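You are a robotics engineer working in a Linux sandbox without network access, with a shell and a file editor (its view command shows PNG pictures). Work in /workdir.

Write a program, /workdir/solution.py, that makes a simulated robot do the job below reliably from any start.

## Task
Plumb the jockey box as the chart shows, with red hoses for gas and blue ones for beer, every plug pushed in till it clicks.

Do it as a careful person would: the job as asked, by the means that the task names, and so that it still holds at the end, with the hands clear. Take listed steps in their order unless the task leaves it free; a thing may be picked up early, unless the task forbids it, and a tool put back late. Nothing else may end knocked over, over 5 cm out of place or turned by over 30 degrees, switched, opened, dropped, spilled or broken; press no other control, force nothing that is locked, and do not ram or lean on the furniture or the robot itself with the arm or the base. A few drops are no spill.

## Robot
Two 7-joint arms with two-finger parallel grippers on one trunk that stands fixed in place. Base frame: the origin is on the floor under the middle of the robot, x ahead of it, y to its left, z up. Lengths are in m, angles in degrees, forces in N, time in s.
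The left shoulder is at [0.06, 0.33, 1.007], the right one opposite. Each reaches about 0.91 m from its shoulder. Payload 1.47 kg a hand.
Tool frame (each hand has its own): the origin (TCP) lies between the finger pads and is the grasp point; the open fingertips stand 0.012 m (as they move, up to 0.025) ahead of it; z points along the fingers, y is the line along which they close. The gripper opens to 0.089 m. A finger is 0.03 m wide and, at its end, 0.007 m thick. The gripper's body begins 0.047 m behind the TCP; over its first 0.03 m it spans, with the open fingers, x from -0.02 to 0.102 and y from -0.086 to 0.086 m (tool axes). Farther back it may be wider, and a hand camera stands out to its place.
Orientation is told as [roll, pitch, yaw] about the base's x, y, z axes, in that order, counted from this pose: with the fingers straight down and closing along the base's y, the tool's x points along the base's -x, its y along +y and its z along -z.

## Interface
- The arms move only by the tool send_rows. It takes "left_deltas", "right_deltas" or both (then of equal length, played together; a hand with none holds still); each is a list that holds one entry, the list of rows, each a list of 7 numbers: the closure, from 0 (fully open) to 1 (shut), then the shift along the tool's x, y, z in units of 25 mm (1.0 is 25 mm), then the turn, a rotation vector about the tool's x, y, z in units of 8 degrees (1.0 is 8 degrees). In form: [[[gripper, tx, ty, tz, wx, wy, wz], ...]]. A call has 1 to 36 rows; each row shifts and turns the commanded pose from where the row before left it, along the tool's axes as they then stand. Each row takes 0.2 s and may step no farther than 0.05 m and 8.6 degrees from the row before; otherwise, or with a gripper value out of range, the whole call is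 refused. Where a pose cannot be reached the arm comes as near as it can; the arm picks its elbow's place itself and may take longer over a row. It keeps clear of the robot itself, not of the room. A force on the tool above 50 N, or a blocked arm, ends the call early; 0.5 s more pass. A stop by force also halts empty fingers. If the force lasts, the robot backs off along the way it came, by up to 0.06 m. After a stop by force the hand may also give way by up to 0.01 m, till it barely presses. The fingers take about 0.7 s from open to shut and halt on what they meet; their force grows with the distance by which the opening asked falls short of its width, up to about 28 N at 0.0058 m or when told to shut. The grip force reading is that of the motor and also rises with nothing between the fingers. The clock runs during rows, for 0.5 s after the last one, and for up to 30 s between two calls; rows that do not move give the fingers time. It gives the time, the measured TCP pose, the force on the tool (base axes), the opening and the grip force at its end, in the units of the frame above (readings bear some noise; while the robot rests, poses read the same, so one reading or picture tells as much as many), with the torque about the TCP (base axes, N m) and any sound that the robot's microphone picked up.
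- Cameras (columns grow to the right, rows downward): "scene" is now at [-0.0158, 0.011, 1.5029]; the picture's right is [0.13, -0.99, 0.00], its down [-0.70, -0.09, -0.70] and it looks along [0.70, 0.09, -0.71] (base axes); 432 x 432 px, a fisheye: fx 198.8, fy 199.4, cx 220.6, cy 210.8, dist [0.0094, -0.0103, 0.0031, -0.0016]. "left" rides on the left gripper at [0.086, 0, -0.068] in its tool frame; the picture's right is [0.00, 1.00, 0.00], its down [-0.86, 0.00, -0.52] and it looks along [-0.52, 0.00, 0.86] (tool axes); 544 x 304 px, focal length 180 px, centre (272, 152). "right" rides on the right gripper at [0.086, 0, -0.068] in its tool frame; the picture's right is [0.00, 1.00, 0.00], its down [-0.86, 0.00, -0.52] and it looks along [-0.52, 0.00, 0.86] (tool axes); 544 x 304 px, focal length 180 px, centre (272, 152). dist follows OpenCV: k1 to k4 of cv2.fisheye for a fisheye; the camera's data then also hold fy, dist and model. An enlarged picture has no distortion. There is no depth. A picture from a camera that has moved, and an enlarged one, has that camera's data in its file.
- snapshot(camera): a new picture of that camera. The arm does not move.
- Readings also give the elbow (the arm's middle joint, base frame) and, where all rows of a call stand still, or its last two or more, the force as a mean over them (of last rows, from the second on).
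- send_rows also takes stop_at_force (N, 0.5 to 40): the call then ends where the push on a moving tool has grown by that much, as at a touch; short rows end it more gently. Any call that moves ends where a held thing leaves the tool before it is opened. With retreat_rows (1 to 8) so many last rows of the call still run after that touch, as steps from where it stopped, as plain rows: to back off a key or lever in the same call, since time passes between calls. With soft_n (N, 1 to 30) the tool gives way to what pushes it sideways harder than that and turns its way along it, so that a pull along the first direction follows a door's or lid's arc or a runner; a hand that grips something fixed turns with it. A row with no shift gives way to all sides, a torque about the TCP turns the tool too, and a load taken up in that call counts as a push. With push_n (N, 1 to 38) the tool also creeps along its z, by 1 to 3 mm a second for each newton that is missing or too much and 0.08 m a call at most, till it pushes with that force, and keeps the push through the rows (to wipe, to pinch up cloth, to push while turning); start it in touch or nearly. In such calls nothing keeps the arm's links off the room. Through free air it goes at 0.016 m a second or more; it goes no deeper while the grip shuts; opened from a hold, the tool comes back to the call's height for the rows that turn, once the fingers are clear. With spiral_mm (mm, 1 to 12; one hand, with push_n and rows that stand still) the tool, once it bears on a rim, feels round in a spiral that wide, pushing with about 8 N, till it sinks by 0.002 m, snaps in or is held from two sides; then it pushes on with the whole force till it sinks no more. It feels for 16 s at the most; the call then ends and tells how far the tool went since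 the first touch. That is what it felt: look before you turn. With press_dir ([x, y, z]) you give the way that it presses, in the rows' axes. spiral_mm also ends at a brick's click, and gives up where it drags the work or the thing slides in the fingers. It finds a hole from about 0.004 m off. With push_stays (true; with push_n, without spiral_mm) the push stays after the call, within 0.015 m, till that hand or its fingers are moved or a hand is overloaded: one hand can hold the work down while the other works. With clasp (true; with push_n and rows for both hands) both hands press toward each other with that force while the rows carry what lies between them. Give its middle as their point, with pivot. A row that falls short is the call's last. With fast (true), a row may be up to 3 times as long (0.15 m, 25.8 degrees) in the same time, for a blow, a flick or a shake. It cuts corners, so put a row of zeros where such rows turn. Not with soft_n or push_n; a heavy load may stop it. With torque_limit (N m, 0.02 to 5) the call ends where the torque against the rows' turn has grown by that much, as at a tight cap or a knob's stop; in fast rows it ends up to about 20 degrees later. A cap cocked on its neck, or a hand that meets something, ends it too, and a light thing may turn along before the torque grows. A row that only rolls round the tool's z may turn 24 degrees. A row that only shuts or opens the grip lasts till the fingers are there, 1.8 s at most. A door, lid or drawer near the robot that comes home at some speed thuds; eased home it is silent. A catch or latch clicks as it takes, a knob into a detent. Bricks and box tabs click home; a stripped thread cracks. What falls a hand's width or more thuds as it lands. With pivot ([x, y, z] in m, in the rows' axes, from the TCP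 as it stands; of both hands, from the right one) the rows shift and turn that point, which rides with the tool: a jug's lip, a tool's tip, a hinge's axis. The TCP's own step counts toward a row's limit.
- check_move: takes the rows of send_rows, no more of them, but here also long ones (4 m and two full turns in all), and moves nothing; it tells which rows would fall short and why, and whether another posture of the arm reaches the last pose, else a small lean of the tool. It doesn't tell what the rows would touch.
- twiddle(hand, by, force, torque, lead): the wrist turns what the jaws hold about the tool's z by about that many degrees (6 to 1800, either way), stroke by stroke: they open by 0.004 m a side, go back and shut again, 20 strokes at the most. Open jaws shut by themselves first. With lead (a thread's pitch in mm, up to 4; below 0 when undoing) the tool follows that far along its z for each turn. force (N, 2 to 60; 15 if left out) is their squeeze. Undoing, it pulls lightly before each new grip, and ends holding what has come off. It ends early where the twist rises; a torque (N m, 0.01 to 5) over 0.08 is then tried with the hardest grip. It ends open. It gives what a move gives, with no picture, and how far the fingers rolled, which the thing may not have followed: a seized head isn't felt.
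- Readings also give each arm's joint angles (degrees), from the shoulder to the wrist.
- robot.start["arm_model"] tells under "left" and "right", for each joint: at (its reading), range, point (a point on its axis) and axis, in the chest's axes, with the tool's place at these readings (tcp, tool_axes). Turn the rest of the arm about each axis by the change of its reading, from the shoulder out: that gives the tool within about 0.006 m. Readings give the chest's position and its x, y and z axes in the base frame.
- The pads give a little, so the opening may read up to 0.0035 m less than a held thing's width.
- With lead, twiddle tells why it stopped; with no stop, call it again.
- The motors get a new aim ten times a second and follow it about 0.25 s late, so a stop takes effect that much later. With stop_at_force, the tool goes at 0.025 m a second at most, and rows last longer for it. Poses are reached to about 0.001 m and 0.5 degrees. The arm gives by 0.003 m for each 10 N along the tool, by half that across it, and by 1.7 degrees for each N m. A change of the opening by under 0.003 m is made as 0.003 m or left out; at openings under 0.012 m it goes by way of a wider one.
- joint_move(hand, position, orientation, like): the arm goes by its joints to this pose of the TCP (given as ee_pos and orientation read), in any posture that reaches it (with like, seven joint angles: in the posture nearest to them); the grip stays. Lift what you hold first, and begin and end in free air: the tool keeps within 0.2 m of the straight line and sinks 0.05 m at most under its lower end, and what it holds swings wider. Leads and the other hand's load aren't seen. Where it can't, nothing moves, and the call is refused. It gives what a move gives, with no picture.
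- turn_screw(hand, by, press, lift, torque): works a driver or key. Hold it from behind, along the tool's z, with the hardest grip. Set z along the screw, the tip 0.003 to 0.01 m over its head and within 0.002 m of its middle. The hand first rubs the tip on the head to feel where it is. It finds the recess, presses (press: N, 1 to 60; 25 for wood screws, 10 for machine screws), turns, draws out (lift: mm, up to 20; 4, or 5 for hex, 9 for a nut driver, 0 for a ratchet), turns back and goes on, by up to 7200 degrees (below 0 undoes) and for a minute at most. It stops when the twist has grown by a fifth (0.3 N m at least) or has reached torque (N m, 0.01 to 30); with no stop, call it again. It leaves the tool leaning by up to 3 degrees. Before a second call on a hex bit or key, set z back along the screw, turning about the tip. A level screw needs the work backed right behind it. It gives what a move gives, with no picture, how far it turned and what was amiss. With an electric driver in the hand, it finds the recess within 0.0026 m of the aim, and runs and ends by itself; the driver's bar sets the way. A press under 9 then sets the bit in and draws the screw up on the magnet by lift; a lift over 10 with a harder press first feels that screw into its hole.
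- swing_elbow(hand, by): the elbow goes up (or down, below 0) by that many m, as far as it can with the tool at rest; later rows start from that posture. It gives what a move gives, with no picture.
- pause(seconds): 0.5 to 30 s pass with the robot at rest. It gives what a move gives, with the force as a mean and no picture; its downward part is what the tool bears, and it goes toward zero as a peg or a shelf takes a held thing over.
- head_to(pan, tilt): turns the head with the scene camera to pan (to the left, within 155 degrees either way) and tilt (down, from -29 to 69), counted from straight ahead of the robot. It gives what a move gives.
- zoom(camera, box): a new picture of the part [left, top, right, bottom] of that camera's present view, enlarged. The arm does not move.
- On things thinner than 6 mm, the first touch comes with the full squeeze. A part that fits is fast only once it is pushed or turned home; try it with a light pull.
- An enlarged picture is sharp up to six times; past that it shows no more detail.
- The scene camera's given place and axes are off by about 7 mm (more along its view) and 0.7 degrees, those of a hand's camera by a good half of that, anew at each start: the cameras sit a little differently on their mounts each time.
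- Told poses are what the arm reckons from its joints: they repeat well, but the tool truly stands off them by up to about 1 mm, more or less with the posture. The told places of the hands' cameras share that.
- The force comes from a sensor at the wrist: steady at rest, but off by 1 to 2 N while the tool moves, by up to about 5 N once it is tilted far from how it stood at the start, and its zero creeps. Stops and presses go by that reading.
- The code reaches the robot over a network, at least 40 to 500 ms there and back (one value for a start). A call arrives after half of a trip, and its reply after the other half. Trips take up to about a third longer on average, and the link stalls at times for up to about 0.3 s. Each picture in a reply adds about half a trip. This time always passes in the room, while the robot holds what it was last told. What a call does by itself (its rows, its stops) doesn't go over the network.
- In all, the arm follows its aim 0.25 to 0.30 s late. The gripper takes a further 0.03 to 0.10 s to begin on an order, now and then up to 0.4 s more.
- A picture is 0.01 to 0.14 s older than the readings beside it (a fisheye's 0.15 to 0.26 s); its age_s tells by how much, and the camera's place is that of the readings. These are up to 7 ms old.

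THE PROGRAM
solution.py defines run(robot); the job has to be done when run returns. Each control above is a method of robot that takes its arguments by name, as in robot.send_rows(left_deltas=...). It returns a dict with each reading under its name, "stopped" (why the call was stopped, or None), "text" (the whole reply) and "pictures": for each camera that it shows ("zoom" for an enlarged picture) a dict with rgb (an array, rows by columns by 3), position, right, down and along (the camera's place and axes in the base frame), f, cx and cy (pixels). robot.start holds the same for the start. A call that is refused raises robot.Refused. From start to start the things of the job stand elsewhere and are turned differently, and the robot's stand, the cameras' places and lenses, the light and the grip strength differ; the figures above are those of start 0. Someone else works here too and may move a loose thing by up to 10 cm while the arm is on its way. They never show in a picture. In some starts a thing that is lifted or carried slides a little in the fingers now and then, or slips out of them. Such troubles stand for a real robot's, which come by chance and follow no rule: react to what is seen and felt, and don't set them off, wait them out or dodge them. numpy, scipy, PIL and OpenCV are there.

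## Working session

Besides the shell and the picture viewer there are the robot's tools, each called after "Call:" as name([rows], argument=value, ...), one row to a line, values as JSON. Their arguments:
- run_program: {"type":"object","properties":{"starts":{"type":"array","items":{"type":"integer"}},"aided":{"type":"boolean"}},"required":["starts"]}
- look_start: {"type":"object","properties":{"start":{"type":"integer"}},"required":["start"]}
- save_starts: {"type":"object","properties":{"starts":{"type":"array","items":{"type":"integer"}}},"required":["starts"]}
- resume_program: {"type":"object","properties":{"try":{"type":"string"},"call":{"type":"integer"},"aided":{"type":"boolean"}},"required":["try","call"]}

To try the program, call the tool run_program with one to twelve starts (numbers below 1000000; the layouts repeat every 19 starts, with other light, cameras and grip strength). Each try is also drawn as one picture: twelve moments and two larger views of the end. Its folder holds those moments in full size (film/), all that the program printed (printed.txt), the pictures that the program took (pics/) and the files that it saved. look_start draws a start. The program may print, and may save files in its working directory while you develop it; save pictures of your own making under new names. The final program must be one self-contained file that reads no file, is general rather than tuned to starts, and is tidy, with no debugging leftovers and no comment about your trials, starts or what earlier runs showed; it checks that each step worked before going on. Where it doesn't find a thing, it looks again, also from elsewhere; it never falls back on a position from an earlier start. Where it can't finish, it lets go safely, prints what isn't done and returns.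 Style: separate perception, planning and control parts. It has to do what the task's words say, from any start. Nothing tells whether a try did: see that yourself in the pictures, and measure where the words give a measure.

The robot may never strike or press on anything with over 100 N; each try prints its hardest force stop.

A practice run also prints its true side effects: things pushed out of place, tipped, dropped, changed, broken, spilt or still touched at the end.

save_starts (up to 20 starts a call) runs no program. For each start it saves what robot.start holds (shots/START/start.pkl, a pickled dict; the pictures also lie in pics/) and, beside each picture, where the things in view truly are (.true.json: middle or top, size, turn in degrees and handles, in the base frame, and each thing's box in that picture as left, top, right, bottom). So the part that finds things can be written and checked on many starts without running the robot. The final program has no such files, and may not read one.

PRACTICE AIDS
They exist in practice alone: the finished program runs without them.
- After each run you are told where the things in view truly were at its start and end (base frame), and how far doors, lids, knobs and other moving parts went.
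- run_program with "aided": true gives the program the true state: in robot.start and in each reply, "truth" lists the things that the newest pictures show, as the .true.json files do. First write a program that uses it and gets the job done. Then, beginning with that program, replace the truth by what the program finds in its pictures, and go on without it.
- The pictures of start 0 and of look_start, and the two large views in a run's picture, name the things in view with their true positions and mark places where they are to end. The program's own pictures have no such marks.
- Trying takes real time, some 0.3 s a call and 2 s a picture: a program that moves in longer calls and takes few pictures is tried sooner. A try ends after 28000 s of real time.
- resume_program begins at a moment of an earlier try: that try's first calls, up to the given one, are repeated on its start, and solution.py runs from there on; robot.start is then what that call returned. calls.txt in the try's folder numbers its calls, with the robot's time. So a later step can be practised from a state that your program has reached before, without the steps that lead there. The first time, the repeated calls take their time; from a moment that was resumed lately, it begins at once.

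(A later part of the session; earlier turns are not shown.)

```bash
cd /workdir; cat src/7_job.py
```

```text
# ======================================================================================
# The job
# ======================================================================================

USUAL_TABLE = 0.74
MOST_ROUNDS = 60
WIDE_OPENING = 0.08
# A pull on a finished hose with more than this many newtons could rock its keg.
GENTLE = 6
START_GAP = 0.005
PUSHES = np.r_[13:25:2, 25:31:0.6]
PULLS = -np.minimum(4 + np.arange(24), 14)
# How far the hand turns, in radians, for each newton metre that bends a plug in its socket.
BENDING_GIVE = 0.05
SEARCH = 0.001 * np.array([(0, 0), (0, 1.8), (0, -1.8), (2, 0), (-2, 0), (0, 3.6), (0, -3.6),
                           (2, 2.5), (-2, 2.5), (2, -2.5), (-2, -2.5)])
ROCKING = np.radians([(0, 0.5, 0), (0, 0, 0.3), (0, -0.5, 0), (0, 0, -0.3)])


class Job:
    def __init__(self, robot):
        self.link, self.head, self.bench = Link(robot), Head(robot), None
        self.hands = {name: Hand(self.link, name) for name in HANDS}

    # ---- Getting to know the bench ----

    def find_bench(self):
        """Look from one angle after another till all the fixtures show; give the pictures in which they do."""
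        for _ in Head.ANGLES:
            self.head.take_next_angle()
            tiles = self.head.raw_views()
            fixtures, table = find_fixtures(table_view(tiles, USUAL_TABLE))
            if sorted(fixture.kind for fixture in fixtures) == ["box", "keg", "keg", "regulator"]:
                self.bench = Bench(table, fixtures)
                return tiles
        raise Trouble("the two kegs, the regulator and the box were not all found")

    def look_round(self):
        """Measure the sockets and the cameras' mounts, and read which drink each socket is for."""
        tiles, sightings = self.find_bench(), []
        bench, fixtures = self.bench, self.bench.fixtures
        for tile in tiles:
            rings = find_rings(tile)
            sightings += [("scene", tile, fixture, match_rings(tile, rings, fixture, [0, 1], 0.012)) for fixture in fixtures]
        for hand in self.hands.values():
            sightings += self.tour(hand)
        mounts = adjust([sighting for sighting in sightings if sighting[3] is not None], fixtures)
        self.head.mount = mounts["scene"]
        for name, hand in self.hands.items():
            hand.mount = mounts[name]
        bench.table = float(np.median([fixture.middle[2] - KINDS[fixture.kind][2] for fixture in fixtures]))
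        top = table_view([tile.corrected(self.head.mount) for tile in tiles], bench.table)
        bench.colour, bench.outline = find_table(top, bench.table, fixtures)
        for keg, drink in zip(sorted(bench.kegs, key=lambda keg: greenness(top, keg)), DRINKS):
            keg.drinks = (drink, drink)
        for fixture in fixtures:
            if fixture.kind != "keg":
                fixture.drinks = DRINKS if reads_cider(top, fixture, 1) > reads_cider(top, fixture, 0) else DRINKS[::-1]
        bench.sockets = [Socket(fixture, index) for fixture in fixtures for index in (0, 1)]
        note_bench(self, sightings, mounts)  #DEV

    def tour(self, hand):
        """Show a hand's camera the nearest keg and panel from several sides."""
        sightings, side = [], SIDE[hand.name]
        keg, panel = (max((fixture for fixture in self.bench.fixtures if (fixture.kind == "keg") == is_keg),
                          key=lambda fixture: side * fixture.middle[1]) for is_keg in (True, False))
        stops = [(keg, pose_at(keg.middle + [-0.02, 0, 0.15], side * np.radians(yaw), np.radians(pitch)))
                 for yaw, pitch in ((190, 13), (100, 18), (95, 75), (135, 75))]
        for yaw, rise in ((45, 0.15), (0, 0.09)):
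            yaw = bearing(panel.back) + side * np.radians(yaw)
            stops.append((panel, pose_at(panel.middle - 0.2 * heading(yaw) + rise * UP, yaw, -0.2)))
        for fixture, pose in stops:
            ways = ([pose], [aloft(pose, hand.name, self.bench), pose])
            way = next((way for way in ways if way_is_clear([hand.pose] + way, self.bench, 0.04) and hand.reaches(way)), None)
            if way is not None:
                hand.go(*way)
                view = hand.raw_view(fixture.points, 0.07)
                sightings.append((hand.name, view, fixture, match_rings(view, find_rings(view), fixture, [0, 1], 0.06)))
        self.withdraw(hand)
        return sightings

    def look_over(self):
        top = table_view(self.head.views(), self.bench.table)
        follow_fixtures(top, self.bench)
        survey = survey_table(top, self.bench)
        note_survey(self, top, survey)  #DEV
        return survey

    def choose(self, plans):
        """The first of these plans that the arms can follow."""
        for plan in plans:
            ways = [(errand.grasp.hand, errand.waypoints) for errand in plan]
            ways += [(errand.tipping.hand, errand.tipping.waypoints) for errand in plan if errand.tipping]
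            if all(self.hands[name].reaches(way) for name, way in ways):
                return plan
        return None

    # ---- Getting away ----

    def shed(self, hand, pull):
        """Get rid of a hose that has caught on the hand and pulls it this way: give way, point the camera
        along the pull so that the hose slides off it, and draw back."""
        hand.move(moved(hand.here, 0.04 * pull), stop_at_force=10)
        pose = hand.here
        yaw = min((bearing(-pull) + 2 * np.pi * turns for turns in (-1, 0, 1)), key=lambda yaw: abs(yaw - pose[3]) + 9 * (not can_face(yaw, hand.name)))
        pose = pose_at(np.r_[pose[:2], max(pose[2], self.bench.table + 0.12)], yaw, -0.7)
        way = [pose, moved(pose, 0.08 * heading(yaw) + 0.03 * UP)]
        if way_is_clear([hand.here] + way, self.bench):
            hand.move(*way, stop_at_force=10)

    def withdraw(self, hand):
        """Feel the way up and over to the waiting place."""
        park, rest = park_pose(hand.name), hand.force
        for _ in range(5):
            top = aloft(hand.pose, hand.name, self.bench)
            ways = ([top, park], [top, np.r_[park[:3], top[3:]]], [np.r_[top[:3], hand.pose[3:]]])
            if hand.move(*next((way for way in ways if hand.reaches(way)), ways[-1]), stop_at_force=8) or not self.link.touched:
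                break
            note("HOOKED", (hand.force - rest).round(1)); note_scene(self)  #DEV
            self.shed(hand, unit(hand.force - rest))
        hand.settle_in_park()

    def leave(self, hand, opening):
        """Let go, back off along the fingers and go to wait."""
        if not hand.is_parked:
            hand.jaws(opening)
            hand.move(moved(hand.here, -0.08 * hand.tool[1][:, 2]), stop_at_force=8)
            self.withdraw(hand)

    # ---- Taking hold ----

    def sight(self, hand, grasp):
        """Look at a plug or hose from close by and say at which pose to take it."""
        point, yaw = grasp.pose[:3], grasp.pose[3]
        view = hand.view([point], 0.045)
        if grasp.plug:
            plug = plug_near(view, point, bearing(grasp.plug.axis), grasp.colour, self.bench)
            found = plug and (plug.at(HOLD_DISTANCE), yaw + wrap(bearing(plug.axis) - bearing(grasp.plug.axis)))
        else:
            found = hose_near(view, point, yaw, grasp.colour)
        note_sight(view, grasp, found)  #DEV
        if found:
            return pose_at(*found, *grasp.pose[4:])
        if self.bench.missed(grasp.pose):
            return grasp.pose
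        raise Trouble(f"the {grasp.colour} hose does not show where it was seen")

    def on_table(self, hand, pose):
        """The pose at which the fingertips, as they stand, would touch the table astride this grasp."""
        return moved(pose, (self.bench.table + fingertip_drop(pose, hand.read("width")) - pose[2]) * rising(pose))

    def touch_table(self, hand, pose):
        """Lower the hand, which is nearly there, till the fingertips just touch the table."""
        low, rest = self.on_table(hand, pose), hand.force[2]
        for _ in range(9):
            hand.nudge(np.r_[0.5 * (low[:2] - hand.point[:2]), -0.001])
            if hand.force[2] - rest > 1.3:
                break
        note("   touch", round((hand.point[2] - low[2]) * 1000, 1), ((hand.point - low[:3])[:2] * 1000).round(1))  #DEV
        if abs(hand.point[2] - low[2]) > 0.004:
            raise Trouble("the fingertips did not come down on the table")
        hand.nudge((0.0005 + 0.0003 * (hand.force[2] - rest)) * UP)

    def take(self, hand, grasp):
        hand.jaws(grasp.opening)
        hand.go(grasp.approach[0])
        hand.go(*grasp.approach[1:], stop_at_force=8)
        pose = self.sight(hand, grasp)
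        low = self.on_table(hand, pose)
        hand.go(moved(low, 0.024 * rising(pose)), stop_at_force=8)
        if not hand.move(moved(low, 0.0035 * rising(pose)), step=0.003, stop_at_force=4):
            hand.go(moved(low, 0.022 * rising(pose)))
            hand.jaws(2 * (BODY_RADIUS if grasp.plug else HOSE_RADIUS) + 0.004)
            hand.go(moved(low, 0.0035 * rising(pose)), step=0.003, stop_at_force=4)
        self.touch_table(hand, pose)
        if abs(pose[5]) > 0.2:
            hand.jaws(2 * BODY_RADIUS + 0.003)
            self.touch_table(hand, pose)
        hand.jaws(0)
        if not (hand.holds_plug if grasp.plug else hand.holds_hose):
            raise Trouble("the fingers did not close on the plug or hose alone")
        return Grip.at(pose, hand.point[2] - self.bench.table)

    # ---- Plugging in ----

    def line_up(self, hand, socket, grip):
        """Look at the plug in the fingers and at its socket; give the pose with the tip before the hole."""
        if not hand.holds_plug:
            raise Trouble("the plug has slipped out of the fingers")
        inward = socket.fixture.inward
        view = hand.view([hand.point, socket.point], 0.025)
        axes = hand.tool[1] @ FINGERS_DOWN @ turn([0, grip.lean, 0])
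        shift, tilt, plug_fit = find_held_plug(view, socket.colour, hand.point + axes @ grip.middle, axes)
        point, ring_fit = locate_ring(view, socket.point, inward, socket.colour, 0.014)
        note("   ring", round(ring_fit, 2), ((point - socket.point) * 1000).round(1), "plug", round(plug_fit, 2), (shift * 1000).round(1), np.degrees(tilt).round(1))  #DEV
        note_held(hand, "standoff", grip, view)  #DEV
        if ring_fit < 0.4:
            raise Trouble(f"{socket} is not where it was seen")
        grip = grip.slipped(shift + [0, 0, 0.0005], tilt)
        start = moved(grip.pose_before(socket, hand.pose, START_GAP), point - socket.point)
        if plug_fit < 0.15 or not way_is_clear([start, moved(start, (START_GAP + STEM_END) * inward)], self.bench, -0.002):
            raise Trouble("the plug has slipped in the fingers")
        return start

    def ease_along(self, hand, socket, aim, rest, pushes):
        """Push a plug along its socket with these forces in turn, and yield its depth after each.

        The hand gives way to what pushes the plug sideways or bends it, and rocks it, so that it cannot wedge.
        """
        inward, frame, trim = socket.fixture.inward, plug_axes(aim, socket), np.zeros(3)
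        for count, push in enumerate(pushes):
            (force, torque), (tcp, axes) = hand.load - rest, hand.tool
            lever = tcp - hand.point + HOLD_DISTANCE * inward - 0.008 * inward
            trim = np.clip(trim + BENDING_GIVE * (torque + np.cross(lever, force)) @ frame * [0, 1, 1], -0.09, 0.09)
            rocking = ROCKING[count % 4] * np.clip(count - 3, 0, 5)
            twist = 0.8 * rotvec_of(turn(frame @ (trim + rocking)) @ tool_of(aim)[1] @ axes.T)
            advance = np.clip(0.0007 * (push + force @ inward), -0.003, 0.003)
            hand.nudge(advance * inward + 0.0003 * (force - inward * (force @ inward)) + np.cross(twist, lever), twist)
            note("      bend", ((torque + np.cross(lever, force)) @ frame).round(2), np.degrees(trim).round(1))  #DEV
            yield (hand.point - aim[:3]) @ inward - START_GAP

    def press_in(self, hand, socket, aim, rest):
        """Push on till the plug clicks home or will not go farther; False if it has not moved at all."""
        clicks, depths = self.link.clicks, []
        for depth in self.ease_along(hand, socket, aim, rest, PUSHES):
            depths.append(depth)
            socket.filled, progress = self.link.clicks > clicks, depth - depths[0]
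            if socket.filled or progress > STEM_END + 0.003 or (len(depths) > 6 and progress < 0.001):
                break
        note("   pressed", len(depths) - 1, socket.filled, round(depth * 1000, 1), (hand.force - rest[0]).round(1))  #DEV
        hand.nudge(0.0004 * (hand.force - rest[0]))
        return progress >= 0.001

    def draw_out(self, hand, socket, aim, rest):
        """Work a plug that has not clicked out of its socket; False if it sticks."""
        return any(depth < 0.004 for depth in self.ease_along(hand, socket, aim, rest, PULLS))

    def feel_in(self, hand, socket, start, rest):
        """Feel for the hole round the place where it was seen and press the plug in; unless it clicks, draw it out again."""
        inward, face = socket.fixture.inward, 0.0
        for left, up in SEARCH:
            aim = moved(start, plug_axes(start, socket) @ [0, left, up])
            hand.go(moved(aim, -0.007 * inward), step=0.005, stop_at_force=8)
            hand.move(aim, step=0.004, stop_at_force=6)
            hand.move(moved(aim, (START_GAP + face + 0.008) * inward), step=0.0016, stop_at_force=9)
            depth = (hand.point - aim[:3]) @ inward - START_GAP
            note("   mouth", left, up, round(depth * 1000, 1))  #DEV
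            in_hole = hand.holds_plug and depth > face + 0.0025 and self.press_in(hand, socket, aim, rest)
            for _ in range(3):
                if in_hole and not socket.filled and not self.draw_out(hand, socket, aim, rest):
                    self.press_in(hand, socket, aim, rest)
                else:
                    break
            if socket.filled:
                return
            hand.move(moved(aim, -0.003 * inward), step=0.004, stop_at_force=15)
            if in_hole or not hand.holds_plug:
                return
            face = depth

    def push_home(self, hand, socket, grip):
        standoff, rest = hand.pose, hand.load
        for _ in range(4):
            self.feel_in(hand, socket, self.line_up(hand, socket, grip), rest)
            if socket.filled:
                return
            hand.go(standoff, step=0.005, stop_at_force=15)
        raise Trouble(f"no click at {socket}")

    # ---- Carrying ----

    def go_back(self, hands, ways):
        """Lead the hands back along these ways from where they have come to."""
        nearest = int(np.argmin(hands[0].distances(np.array(ways[0]))))
        return move_together(hands, [way[nearest::-1] for way in ways], stop_at_force=10)

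    def set_down(self, hand):
        low = np.r_[hand.pose[:2], self.bench.table + fingertip_drop(hand.pose, 0) + 0.002, hand.pose[3:]]
        hand.move(low, step=0.004, stop_at_force=4)

    def put_back(self, errands):
        """Lay a hose back to where it lay."""
        hands = [self.hands[errand.grasp.hand] for errand in errands]
        if hands:
            self.go_back(hands, [[moved(errand.grasp.pose, 0.015 * rising(errand.grasp.pose))] + errand.lift for errand in errands])
        for hand in hands:
            self.set_down(hand)

    def put_aside(self, errand, anchor, survey):
        """Lay down the free end of a hose that is plugged in at `anchor`."""
        hand = self.hands[errand.grasp.hand]
        way = next((way for way in ways_aside(errand.grasp, hand.pose, anchor, survey, self.bench) if hand.reaches(way)), None)
        if way:
            hand.move(*way, stop_at_force=10)
        self.set_down(hand)

    def deliver(self, hand, errand, grip):
        try:
            hand.go(*errand.carry, stop_at_force=10 if errand.socket or errand.tipping else GENTLE)
            if errand.socket:
                self.push_home(hand, errand.socket, grip)
            else:
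                self.set_down(hand)
        except Trouble:
            self.bench.misses.append(errand.carry[-1])
            self.go_back([hand], [errand.lift[-1:] + errand.carry])
            raise

    @contextmanager
    def tipped(self, tipping):
        """Hold a keg tipped back for a while, if the errand asks for that."""
        if tipping is None:
            yield
            return
        hand = self.hands[tipping.hand]
        hand.jaws(WIDE_OPENING)
        hand.go(tipping.approach[0])
        hand.go(*tipping.approach[1:], step=0.01, stop_at_force=8)
        hand.jaws(0)
        try:
            if abs(hand.read("width") - KEG_BLOCK_DEPTH) > 0.006:
                raise Trouble("the fingers did not close on the keg's top")
            hand.go(*tipping.back, step=0.005, stop_at_force=35)
            note_scene(self)  #DEV
            yield
            tipping.keg.points = tipping.upright
        finally:
            self.go_back([hand], [tipping.arc])
            self.leave(hand, WIDE_OPENING)

    def carry_out(self, plan, survey):
        hands, grips, under_way = [self.hands[errand.grasp.hand] for errand in plan], [], []
        note_plan(plan)  #DEV
        try:
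            for hand, busy in zip(hands, plan):
                grips.append(self.take(hand, busy.grasp))
            under_way = list(plan)
            if not move_together(hands, [errand.lift for errand in plan], stop_at_force=GENTLE):
                raise Trouble("the hose could not be lifted")
            note_scene(self)  #DEV
            for hand, busy, grip in zip(hands, plan, grips):
                with self.tipped(busy.tipping):
                    self.deliver(hand, busy, grip)
                note_scene(self)  #DEV
                under_way.remove(busy)
                self.leave(hand, busy.grasp.opening)
        except Trouble as trouble:
            print(f"{trouble}; trying again")
            note("TROUBLE", trouble)  #DEV
            note_scene(self)  #DEV
            self.bench.misses.append(busy.grasp.pose)
            holding = [errand for errand in under_way if self.hands[errand.grasp.hand].read("width") > 0.002]
            self.bench.snags += bool(holding)
            if holding and plan[0].socket and plan[0].socket.filled:
                self.put_aside(holding[0], plan[0].socket, survey)
            else:
                self.put_back(holding)
            for hand, errand in zip(hands, plan):
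                self.leave(hand, errand.grasp.opening)

    # ---- The whole job ----

    def let_go(self):
        for hand in self.hands.values():
            with suppress(Trouble):
                self.leave(hand, max(hand.read("width"), PLUG_OPENINGS[0]))

    def plumb(self):
        """Look, plan and act, again and again, till every socket has its plug."""
        planner, plan, blanks = Planner(self.bench), None, 0
        for _ in range(MOST_ROUNDS):
            if all(socket.filled for socket in self.bench.sockets) or blanks > len(Head.ANGLES):
                break
            survey = self.look_over()
            plan = self.choose(planner.plans(survey, plan))
            blanks = 0 if plan else blanks + 1
            if plan is None:
                note("NOPLAN")  #DEV
                self.bench.misses.clear()
                self.head.take_next_angle()
                continue
            with suppress(Trouble):
                self.carry_out(plan, survey)
            self.let_go()
        self.look_over()  #DEV

    def work(self):
        for hand in self.hands.values():
            hand.settle_in_park()
        self.look_round()
        self.plumb()
        left_over = [str(socket) for socket in self.bench.sockets if not socket.filled]
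        if left_over:
            raise Trouble("no plug is in " + ", ".join(left_over))


def run(robot):
    job = Job(robot)
    try:
        job.work()
        print("All four hoses are plugged in, each plug with a click.")
    except Trouble as trouble:
        if job.bench:
            job.let_go()
        print(f"The jockey box is not fully plumbed: {trouble}.")
```

```bash
cd /workdir; cat src/2_hoses.py; cat src/3_bench.py
```

```text
# ---- Hoses ---------------------------------------------------------------------------

@dataclass(eq=False)
class Socket:
    fixture: Fixture
    index: int
    filled: bool = False

    @property
    def point(self):
        return self.fixture.points[self.index]

    @property
    def colour(self):
        return self.fixture.colours[self.index]

    @property
    def drink(self):
        return self.fixture.drinks[self.index]

    @property
    def on_keg(self):
        return self.fixture.kind == "keg"

    def at(self, distance):
        return self.point + distance * self.fixture.inward

    def __str__(self):
        return f"the {self.colour} {self.drink} socket of the {self.fixture.kind}"


@dataclass(eq=False)
class Hose:
    """A traced hose; an end is a Plug, a filled Socket or None where it runs out of sight.

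    It lies `under` the other unfinished hoses that cross over it.
    """
    colour: str
    ends: tuple
    path: np.ndarray
    under: set = field(default_factory=set)

    @property
    def anchor(self):
        return next((end for end in self.ends if isinstance(end, Socket)), None)

    @property
    def spots(self):
        """Points all along the hose and its plugs."""
        return np.vstack([self.path] + [end.at(run) for end in self.ends if end for run in np.arange(FERRULE_END, 0.005, 0.003)])

    def other(self, end):
        return self.ends[1] if end is self.ends[0] else self.ends[0]

    def hidden(self, end):
        """How much of the hose lies out of sight at this end."""
        return 0.0 if end else max(HOSE_LENGTH - arc_lengths(self.path)[-1], 0)

    def path_from(self, end):
        return self.path if end is self.ends[0] else self.path[::-1]

    def line(self, end):
        """Points about a centimetre apart from the tip of the plug at this end to the tip of the other."""
        def tip(some):
            path = self.path_from(some)
            beyond = min(self.hidden(some), 0.06) + STEM_END - FERRULE_END
            return some.at(STEM_END) if some else path[0] + beyond * unit(path[0] - path[:10][-1])

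        points = np.vstack([tip(end), self.path_from(end)[::5], tip(self.other(end))])
        return points_along(points, np.linspace(0, arc_lengths(points)[-1], LINE_POINTS))


def centre_lines(rgb, level):
    """Points on the middle lines of the tubes in a colour map, with their directions."""
    shaded = level * rgb.max(-1) / max(np.percentile(rgb.max(-1)[level > 0.5], 70), 1)
    dx, dy, dxx, dxy, dyy = (ndimage.gaussian_filter(shaded, 2.2, order=order)
                             for order in ((0, 1), (1, 0), (0, 2), (1, 1), (2, 0)))
    rows, columns = np.nonzero(level > 0.5)
    dx, dy, dxx, dxy, dyy = (d[rows, columns] for d in (dx, dy, dxx, dxy, dyy))
    along = 0.5 * np.arctan2(2 * dxy, dxx - dyy)
    bulge = np.hypot((dxx - dyy) / 2, dxy) - (dxx + dyy) / 2
    across = np.column_stack([-np.sin(along), np.cos(along)])
    shift = (dx * across[:, 0] + dy * across[:, 1]) / np.maximum(bulge, 1e-6)
    crest = (bulge > 0.015) & (np.abs(shift) < 0.75) & (np.abs(dxx + dyy) < 1.5 * bulge)
    points = (np.column_stack([columns, rows]) + shift[:, None] * across)[crest]
    tree, free, kept = cKDTree(points), np.ones(len(points), bool), []
    for i in np.argsort(-bulge[crest]):
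        if free[i]:
            kept.append(i)
            free[tree.query_ball_point(points[i], 2.5)] = False
    return points[kept], along[crest][kept]


class Tracer:
    """Finds the smoothest ways along the hoses of one colour in a top view of 1 mm a pixel."""

    def __init__(self, top, table, colour, covered, ends):
        self.top, self.table, self.colour, self.ends = top, table, colour, ends
        level = colour_map(top.rgb, colour)
        bodies = np.zeros(level.shape, np.uint8)
        for end in ends:
            line = np.round(top.project([end.at(-0.004), end.at(BODY_END + 0.004)])).astype(int)
            cv2.line(bodies, tuple(line[0]), tuple(line[1]), 1, 19)
        points, angles = centre_lines(top.rgb, level * (1 - bodies))
        self.count = len(points)
        roots = np.array([top.project(end.at(FERRULE_END)) for end in ends])
        outward = np.array([bearing(top.project(end.at(FERRULE_END - 0.01)) - root) for end, root in zip(ends, roots)])
        self.points = np.vstack([points, points, roots, roots])
        angles = np.r_[angles, angles + np.pi, outward, outward + np.pi]
        passable = np.maximum(level, 0.9 * np.maximum(covered, bodies))
        self.links, self.costs = self.link(angles, cv2.dilate(passable, np.ones((2, 2))))
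        self.unexplained = np.full(len(self.points), np.inf)

    def link(self, angles, passable):
        """Join points that a hose could run through one after the other; bends and gaps cost."""
        pairs = cKDTree(self.points).query_pairs(190, output_type="ndarray")
        start, stop = np.vstack([pairs, pairs[:, ::-1]]).T
        chord = self.points[stop] - self.points[start]
        length, direction = np.linalg.norm(chord, axis=1), np.arctan2(chord[:, 1], chord[:, 0])
        first, last = wrap(angles[start] - direction), wrap(angles[stop] - direction)
        good = (length > 5) & (np.abs(first) < 0.7) & (np.abs(last) < 0.7)
        start, stop, chord, length, first, last = (a[good] for a in (start, stop, chord, length, first, last))
        steps = np.linspace(0.03, 0.97, 20)[:, None]
        gap = 1 - sample(passable, self.points[start][:, None] + steps * chord[:, None]).mean(1)
        costs = (40 * (first ** 2 + first * last + last ** 2) / length + 0.3 * gap * length
                 + 0.002 * length + 0.03 * np.maximum(length - 16, 0))
        good = gap * length < 40
        return np.array([start[good], stop[good]]), costs[good]

    def search(self, first, taken):
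        """The cost of the best way from an end to each point, and the point before it on that way."""
        size = len(self.points)
        span = np.linalg.norm(np.subtract(*self.points[self.links]), axis=1)
        graph = sparse.csr_matrix((self.costs + 0.05 * span * taken[self.links[1]], self.links), (size, size))
        return csgraph.dijkstra(graph, indices=2 * self.count + first, return_predecessors=True)

    def way(self, node, before):
        nodes = [node]
        while before[nodes[-1]] >= 0:
            nodes.append(before[nodes[-1]])
        return resampled(self.points[nodes[::-1]], 2)

    def trace(self, first, second, taken):
        """The way from one end to another (or as far as it goes), avoiding points already taken."""
        costs, before = self.search(first, taken)
        if second is None:
            run = np.zeros(len(costs))
            for node in np.argsort(costs)[1:np.isfinite(costs).sum()]:
                run[node] = run[before[node]] + np.linalg.norm(self.points[node] - self.points[before[node]])
            node = int(np.argmax(np.where(run < 1000 * HOSE_LENGTH, 0.05 * run - costs, -np.inf)))
        else:
            node = 2 * self.count + len(self.ends) + second
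        return costs[node], self.way(node, before)

    def finished(self, panel, keg):
        """The course of a finished hose; later ways keep off it."""
        costs, before = self.search(self.ends.index(panel), self.unexplained < 3)
        away = np.linalg.norm(self.points - self.top.project(keg.at(-0.07)), axis=1)
        pixels = self.way(int(np.argmin(costs + 0.12 * away)), before)
        self.unexplained = np.minimum(self.unexplained, cKDTree(pixels).query(self.points)[0])
        return hanging_course(self.top, pixels, panel, keg, self.table)

    def hose(self, first, second, pixels):
        """Lift a way into space: a hose comes down to the table some way from a socket."""
        ends = (self.ends[first], None if second is None else self.ends[second])
        run, heights = arc_lengths(pixels) / 1000, np.full(len(pixels), self.table + HOSE_RADIUS)
        for end, distance in zip(ends, (run, run[-1] - run)):
            if isinstance(end, Socket):
                heights += (end.point[2] - self.table) * (1 + np.cos(np.pi * ramp(distance, 0, 0.16))) / 2
        rays = self.top.ray(pixels)
        return Hose(self.colour, ends, self.top.position + rays * ((heights - self.top.position[2]) / rays[:, 2])[:, None])

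    def explain(self, pairs, whole):
        """Trace these pairs of ends; the cost says how badly they explain the picture."""
        distance, total, hoses = self.unexplained, 0.0, []
        for first, second in pairs:
            cost, pixels = self.trace(first, second, distance < 3)
            hose = self.hose(first, second, pixels)
            excess = arc_lengths(hose.path)[-1] - HOSE_LENGTH
            if second is None:
                total += 6 - 20 * min(excess, 0)
            else:
                spread = 0.008 + 0.008 * sum(isinstance(end, Socket) for end in hose.ends)
                total += 3 * np.log1p((excess / spread) ** 2 / 2) + 30 * abs(excess)
            total += min(cost, 60)
            distance = np.minimum(distance, cKDTree(pixels).query(self.points)[0])
            hoses.append(hose)
        return total + whole * 0.15 * np.sum(distance[:self.count] > 6), hoses

    def unfinished(self, ends, count):
        """The `count` hoses that best join up these ends."""
        results = [self.explain(order, count == 2)
                   for pairs in pairings([self.ends.index(end) for end in ends], count)
                   if not any(second is not None and isinstance(self.ends[first], Socket) and isinstance(self.ends[second], Socket)
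                              for first, second in pairs)
                   for order in itertools.permutations(pairs)]
        return min(results, key=lambda result: result[0])[1] if results else []


def hanging_course(top, pixels, panel, keg, table):
    """The course of a hose that hangs by its weight between two sockets and shows along these pixels."""
    link, floor = 0.025, table + HOSE_RADIUS
    first, last = ([socket.at(FERRULE_END + run) for run in (link, 0)] for socket in (panel, keg))
    seen = resampled(pixels, 20)
    outermost = top.at_height(pixels[min(90, len(pixels) - 1)], floor + 0.08)
    guess = np.array([first[1], outermost, (outermost + keg.at(-0.17)) / 2, keg.at(-0.09), last[1]])
    guess = resampled(guess, arc_lengths(guess)[-1] / (HOSE_LENGTH / link - 0.5))

    def errors(inner):
        nodes = np.vstack([first, inner.reshape(-1, 3), last[::-1]])
        line, heights = top.project(nodes[1:-1]), nodes[:, 2] - floor
        steps, offsets = np.diff(line, axis=0), seen[:, None] - line[:-1]
        share = np.clip(np.sum(offsets * steps, -1) / (np.sum(steps ** 2, -1) + 1e-9), 0, 1)
        misses = np.linalg.norm(offsets - share[..., None] * steps, axis=-1).min(1)
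        return np.concatenate([50 * (np.linalg.norm(np.diff(nodes, axis=0), axis=1) - link), 9 * np.diff(nodes, 2, axis=0).ravel(),
                               np.sqrt(link * (np.abs(heights) + 0.01)), 10 * np.minimum(heights, 0), 0.005 * misses])

    inner = optimize.least_squares(errors, guess[1:-1].ravel(), max_nfev=120).x
    return resampled(np.vstack([first[1], inner.reshape(-1, 3), last[1]]), 0.004)


def pairings(ends, hoses):
    """All ways to share these ends out among at most so many hoses."""
    if not ends:
        yield []
    elif hoses:
        for mate in ends[1:] + [None]:
            for rest in pairings([end for end in ends[1:] if end != mate], hoses - 1):
                yield [(ends[0], mate)] + rest


def crossings(first, second):
    """The points at which two lines cross."""
    first, second = resampled(first, 0.002), resampled(second, 0.002)
    distances, nearest = cKDTree(second[:, :2]).query(first[:, :2])
    sides = np.sign(np.cross(np.gradient(second, axis=0)[nearest], first - second[nearest])[:, 2])
    return list(first[:-1][(sides[:-1] != sides[1:]) & (distances[:-1] < 0.004)])


def interruption(top, hose, point):
    """How much a hose's looks change about this point; the upper of two runs on evenly. A plug counts as halfway between."""
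    index = np.linalg.norm((hose.path - point)[:, :2], axis=1).argmin()
    if not 1 < index < len(hose.path) - 2:
        return 0.28
    pixels = top.project(hose.path[max(index - 7, 0):index + 8])
    corner = np.maximum(pixels.min(0).astype(int) - 12, 0)
    patch, pixels = top.rgb[corner[1]:corner[1] + 60, corner[0]:corner[0] + 60], pixels - corner
    layers = list(np.log(channels(patch))) + [colour_map(patch, hose.colour)]
    run = np.linspace(-1, 1, len(pixels))[:, None, None]
    across = unit(pixels[-1] - pixels[0])[::-1] * [-1, 1]
    scores = []
    for tilt, bow in itertools.product(np.linspace(-2, 2, 5), repeat=2):
        points = pixels[:, None] + across * (tilt * run + bow * (0.5 - run ** 2) + np.arange(-2.5, 3)[:, None])
        values = np.array([sample(layer, points) for layer in layers])
        scores.append(values[:3].std(1).mean() + 0.2 * (1 - values[3].mean()))
    return min(scores)


def sort_out_crossings(top, hoses):
    for pair in itertools.combinations(hoses, 2):
        for point in crossings(*(hose.line(hose.ends[0])[2:-2] for hose in pair)):
            upper, lower = sorted(pair, key=lambda hose: interruption(top, hose, point))
            lower.under.add(upper)


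@dataclass
class Survey:
    """Loose plugs, unfinished hoses, points on the finished ones and every spot that a hose covers."""
    plugs: list
    hoses: list
    strands: np.ndarray
    clutter: np.ndarray

    def hose_of(self, end):
        return next((hose for hose in self.hoses if any(end is other for other in hose.ends)), None)


def blank_out(top, points, radius):
    """A mask of the top view that covers what stands at these points."""
    mask = np.zeros(top.rgb.shape[:2], np.uint8)
    for point in points:
        scale = top.f / (top.position[2] - point[2])
        cv2.circle(mask, tuple(np.round(top.project(point)).astype(int)), int(radius * scale), 1, -1)
    return mask


def survey_table(top, bench):
    """Read the loose plugs and the hoses from a top view of the whole table."""
    table, rgb = bench.table, top.rgb.copy()
    rgb[blank_out(top, [socket.point for socket in bench.sockets], RING_RADIUS + 0.003) > 0] = 0
    rgb[blank_out(top, [socket.at(-0.02) for socket in bench.sockets if socket.filled], 0.012) > 0] = 0
    top = View(rgb, top.position, top.axes, top.f, top.centre)
    masks = {}
    for colour in COLOURS:
        mask = (colour_map(rgb, colour) > 0.5).astype(np.uint8)
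        masks[colour] = mask & ~cv2.dilate(cv2.morphologyEx(mask, cv2.MORPH_OPEN, np.ones((40, 40))), np.ones((31, 31)))
        rgb[mask > masks[colour]] = 0
    hidden = blank_out(top, [np.r_[keg.middle[:2], table + rise] for keg in bench.kegs for rise in (0, 0.05, 0.1)], KEG_RADIUS)
    plugs, hoses, strands = [], [], NOTHING
    for colour, other in zip(COLOURS, COLOURS[::-1]):
        panels = [socket for socket in bench.sockets if socket.filled and socket.colour == colour and not socket.on_keg]
        done = [panel for panel in panels if bench.keg_socket(panel).filled]
        loose = [plug for plug in find_plugs(top, table, colour, bench.colour)
                 if plug.score > 0.76 and all(np.linalg.norm(plug.at(BODY_END / 2) - top.at_height(top.project(socket.at(-0.02)), table)) > 0.025
                                              for socket in bench.sockets if socket.filled)][:4 - len(panels) - len(done)]
        if not panels + loose:
            continue
        tracer = Tracer(top, table, colour, np.maximum(hidden, cv2.dilate(masks[other], np.ones((5, 5)))), panels + loose)
        strands = np.vstack([strands] + [tracer.finished(panel, bench.keg_socket(panel)) for panel in done])
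        hoses += tracer.unfinished([end for end in tracer.ends if end not in done], 2 - len(done))
        plugs += loose
    sort_out_crossings(top, hoses)
    spots = np.argwhere((masks["red"] | masks["blue"])[::2, ::2])[:, ::-1] * 2
    spots = spots[cKDTree(top.project(strands)).query(spots)[0] > 11]
    return Survey(plugs, hoses, strands, np.vstack([top.at_height(spots, table + HOSE_RADIUS), strands]))

@dataclass
class Bench:
    """The table, what stands on it, the poses at which a step has come to nothing, and how often a hose has held a hand back."""
    table: float
    fixtures: list
    colour: np.ndarray = None
    outline: np.ndarray = None
    sockets: list = field(default_factory=list)
    misses: list = field(default_factory=list)
    snags: int = 0

    @property
    def kegs(self):
        return [fixture for fixture in self.fixtures if fixture.kind == "keg"]

    def inside(self, points):
        """How far these points lie within the table's edge."""
        normals = unit(np.roll(self.outline, -1, 0) - self.outline)[:, ::-1] * [-1, 1]
        normals *= np.sign(np.sum((self.outline.mean(0) - self.outline) * normals, 1))[:, None]
        return np.min(np.sum((np.asarray(points)[..., None, :2] - self.outline) * normals, -1), -1)

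    def lean_of(self, keg):
        """The angle by which a keg is tipped, going by how high its top is."""
        return max(keg.middle[2] - self.table - KINDS["keg"][2], 0) / KEG_RADIUS

    def missed(self, pose):
        """How often a step at about this pose has come to nothing."""
        return sum(np.linalg.norm(miss[:3] - pose[:3]) < 0.012 and abs(miss[3] - pose[3]) < 0.4 and abs(miss[5] - pose[5]) < 0.25
                   for miss in self.misses)

    def keg_socket(self, socket):
        """The socket that the chart joins to this one of the regulator or the box."""
        return next(other for other in self.sockets
                    if other.on_keg and (other.colour, other.drink) == (socket.colour, socket.drink))


def table_view(views, table):
    return top_view(views, table + BODY_RADIUS, (0.05, 1.0), (-0.85, 0.85), 0.001)


def follow_fixtures(top, bench):
    """Set the fixtures to where their free sockets show now, if they have been moved."""
    rings = find_rings(top)
    for fixture in bench.fixtures:
        free = [socket.index for socket in bench.sockets if socket.fixture is fixture and not socket.filled]
        others = top.project([socket.point for socket in bench.sockets if socket.fixture is not fixture or socket.filled])
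        strays = [ring for ring in rings if np.linalg.norm(others - ring.pixel, axis=1).min() > 20]
        pixels = match_rings(top, strays, fixture, free, 0.13) if free else None
        if pixels is not None:
            shifts = top.at_height(pixels, fixture.middle[2]) - fixture.points[free]
            note("   follow", fixture.kind, (shifts[:, :2] * 1000).round(1).tolist()) if np.abs(shifts).max() > 0.002 else 0  #DEV
            if np.linalg.norm(shifts, axis=1).max() > 0.005:
                fixture.points = fixture.points + shifts


def close_up(view, point, step, half=0.06):
    """A top view of what lies round a point at its height, from a hand's camera."""
    return top_view([view], point[2], (point[0] - half, point[0] + half), (point[1] - half, point[1] + half), step)


def plug_near(view, point, yaw, colour, bench):
    """The plug that lies about here, in a picture from close by; None if there is none."""
    plugs = find_plugs(close_up(view, point, 0.0005), point[2] - BODY_RADIUS, colour, bench.colour)
    return next((plug for plug in plugs if plug.score > 0.65 and plug.axis @ heading(yaw) > 0.9
                 and np.linalg.norm(plug.at(HOLD_DISTANCE) - point) < 0.015), None)


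def hose_near(view, point, yaw, colour):
    """The point and the bearing of the hose that runs about here, in a picture from close by."""
    top = close_up(view, point, 0.001)
    level = colour_map(top.rgb, colour)
    if level.max() <= 0.5:
        return None
    pixels, angles = centre_lines(top.rgb, level)
    points, turns = top.at_height(pixels, point[2]), wrap(2 * (-angles - np.pi / 2 - yaw)) / 2
    misfits = np.linalg.norm(points - point, axis=1) / 0.015 + np.abs(turns) / 0.8
    if not len(points) or misfits.min() > 1.3:
        return None
    near = (np.linalg.norm(points - points[misfits.argmin()], axis=1) < 0.007) & (np.abs(turns - turns[misfits.argmin()]) < 0.3)
    return points[near].mean(0), yaw + turns[near].mean()
```

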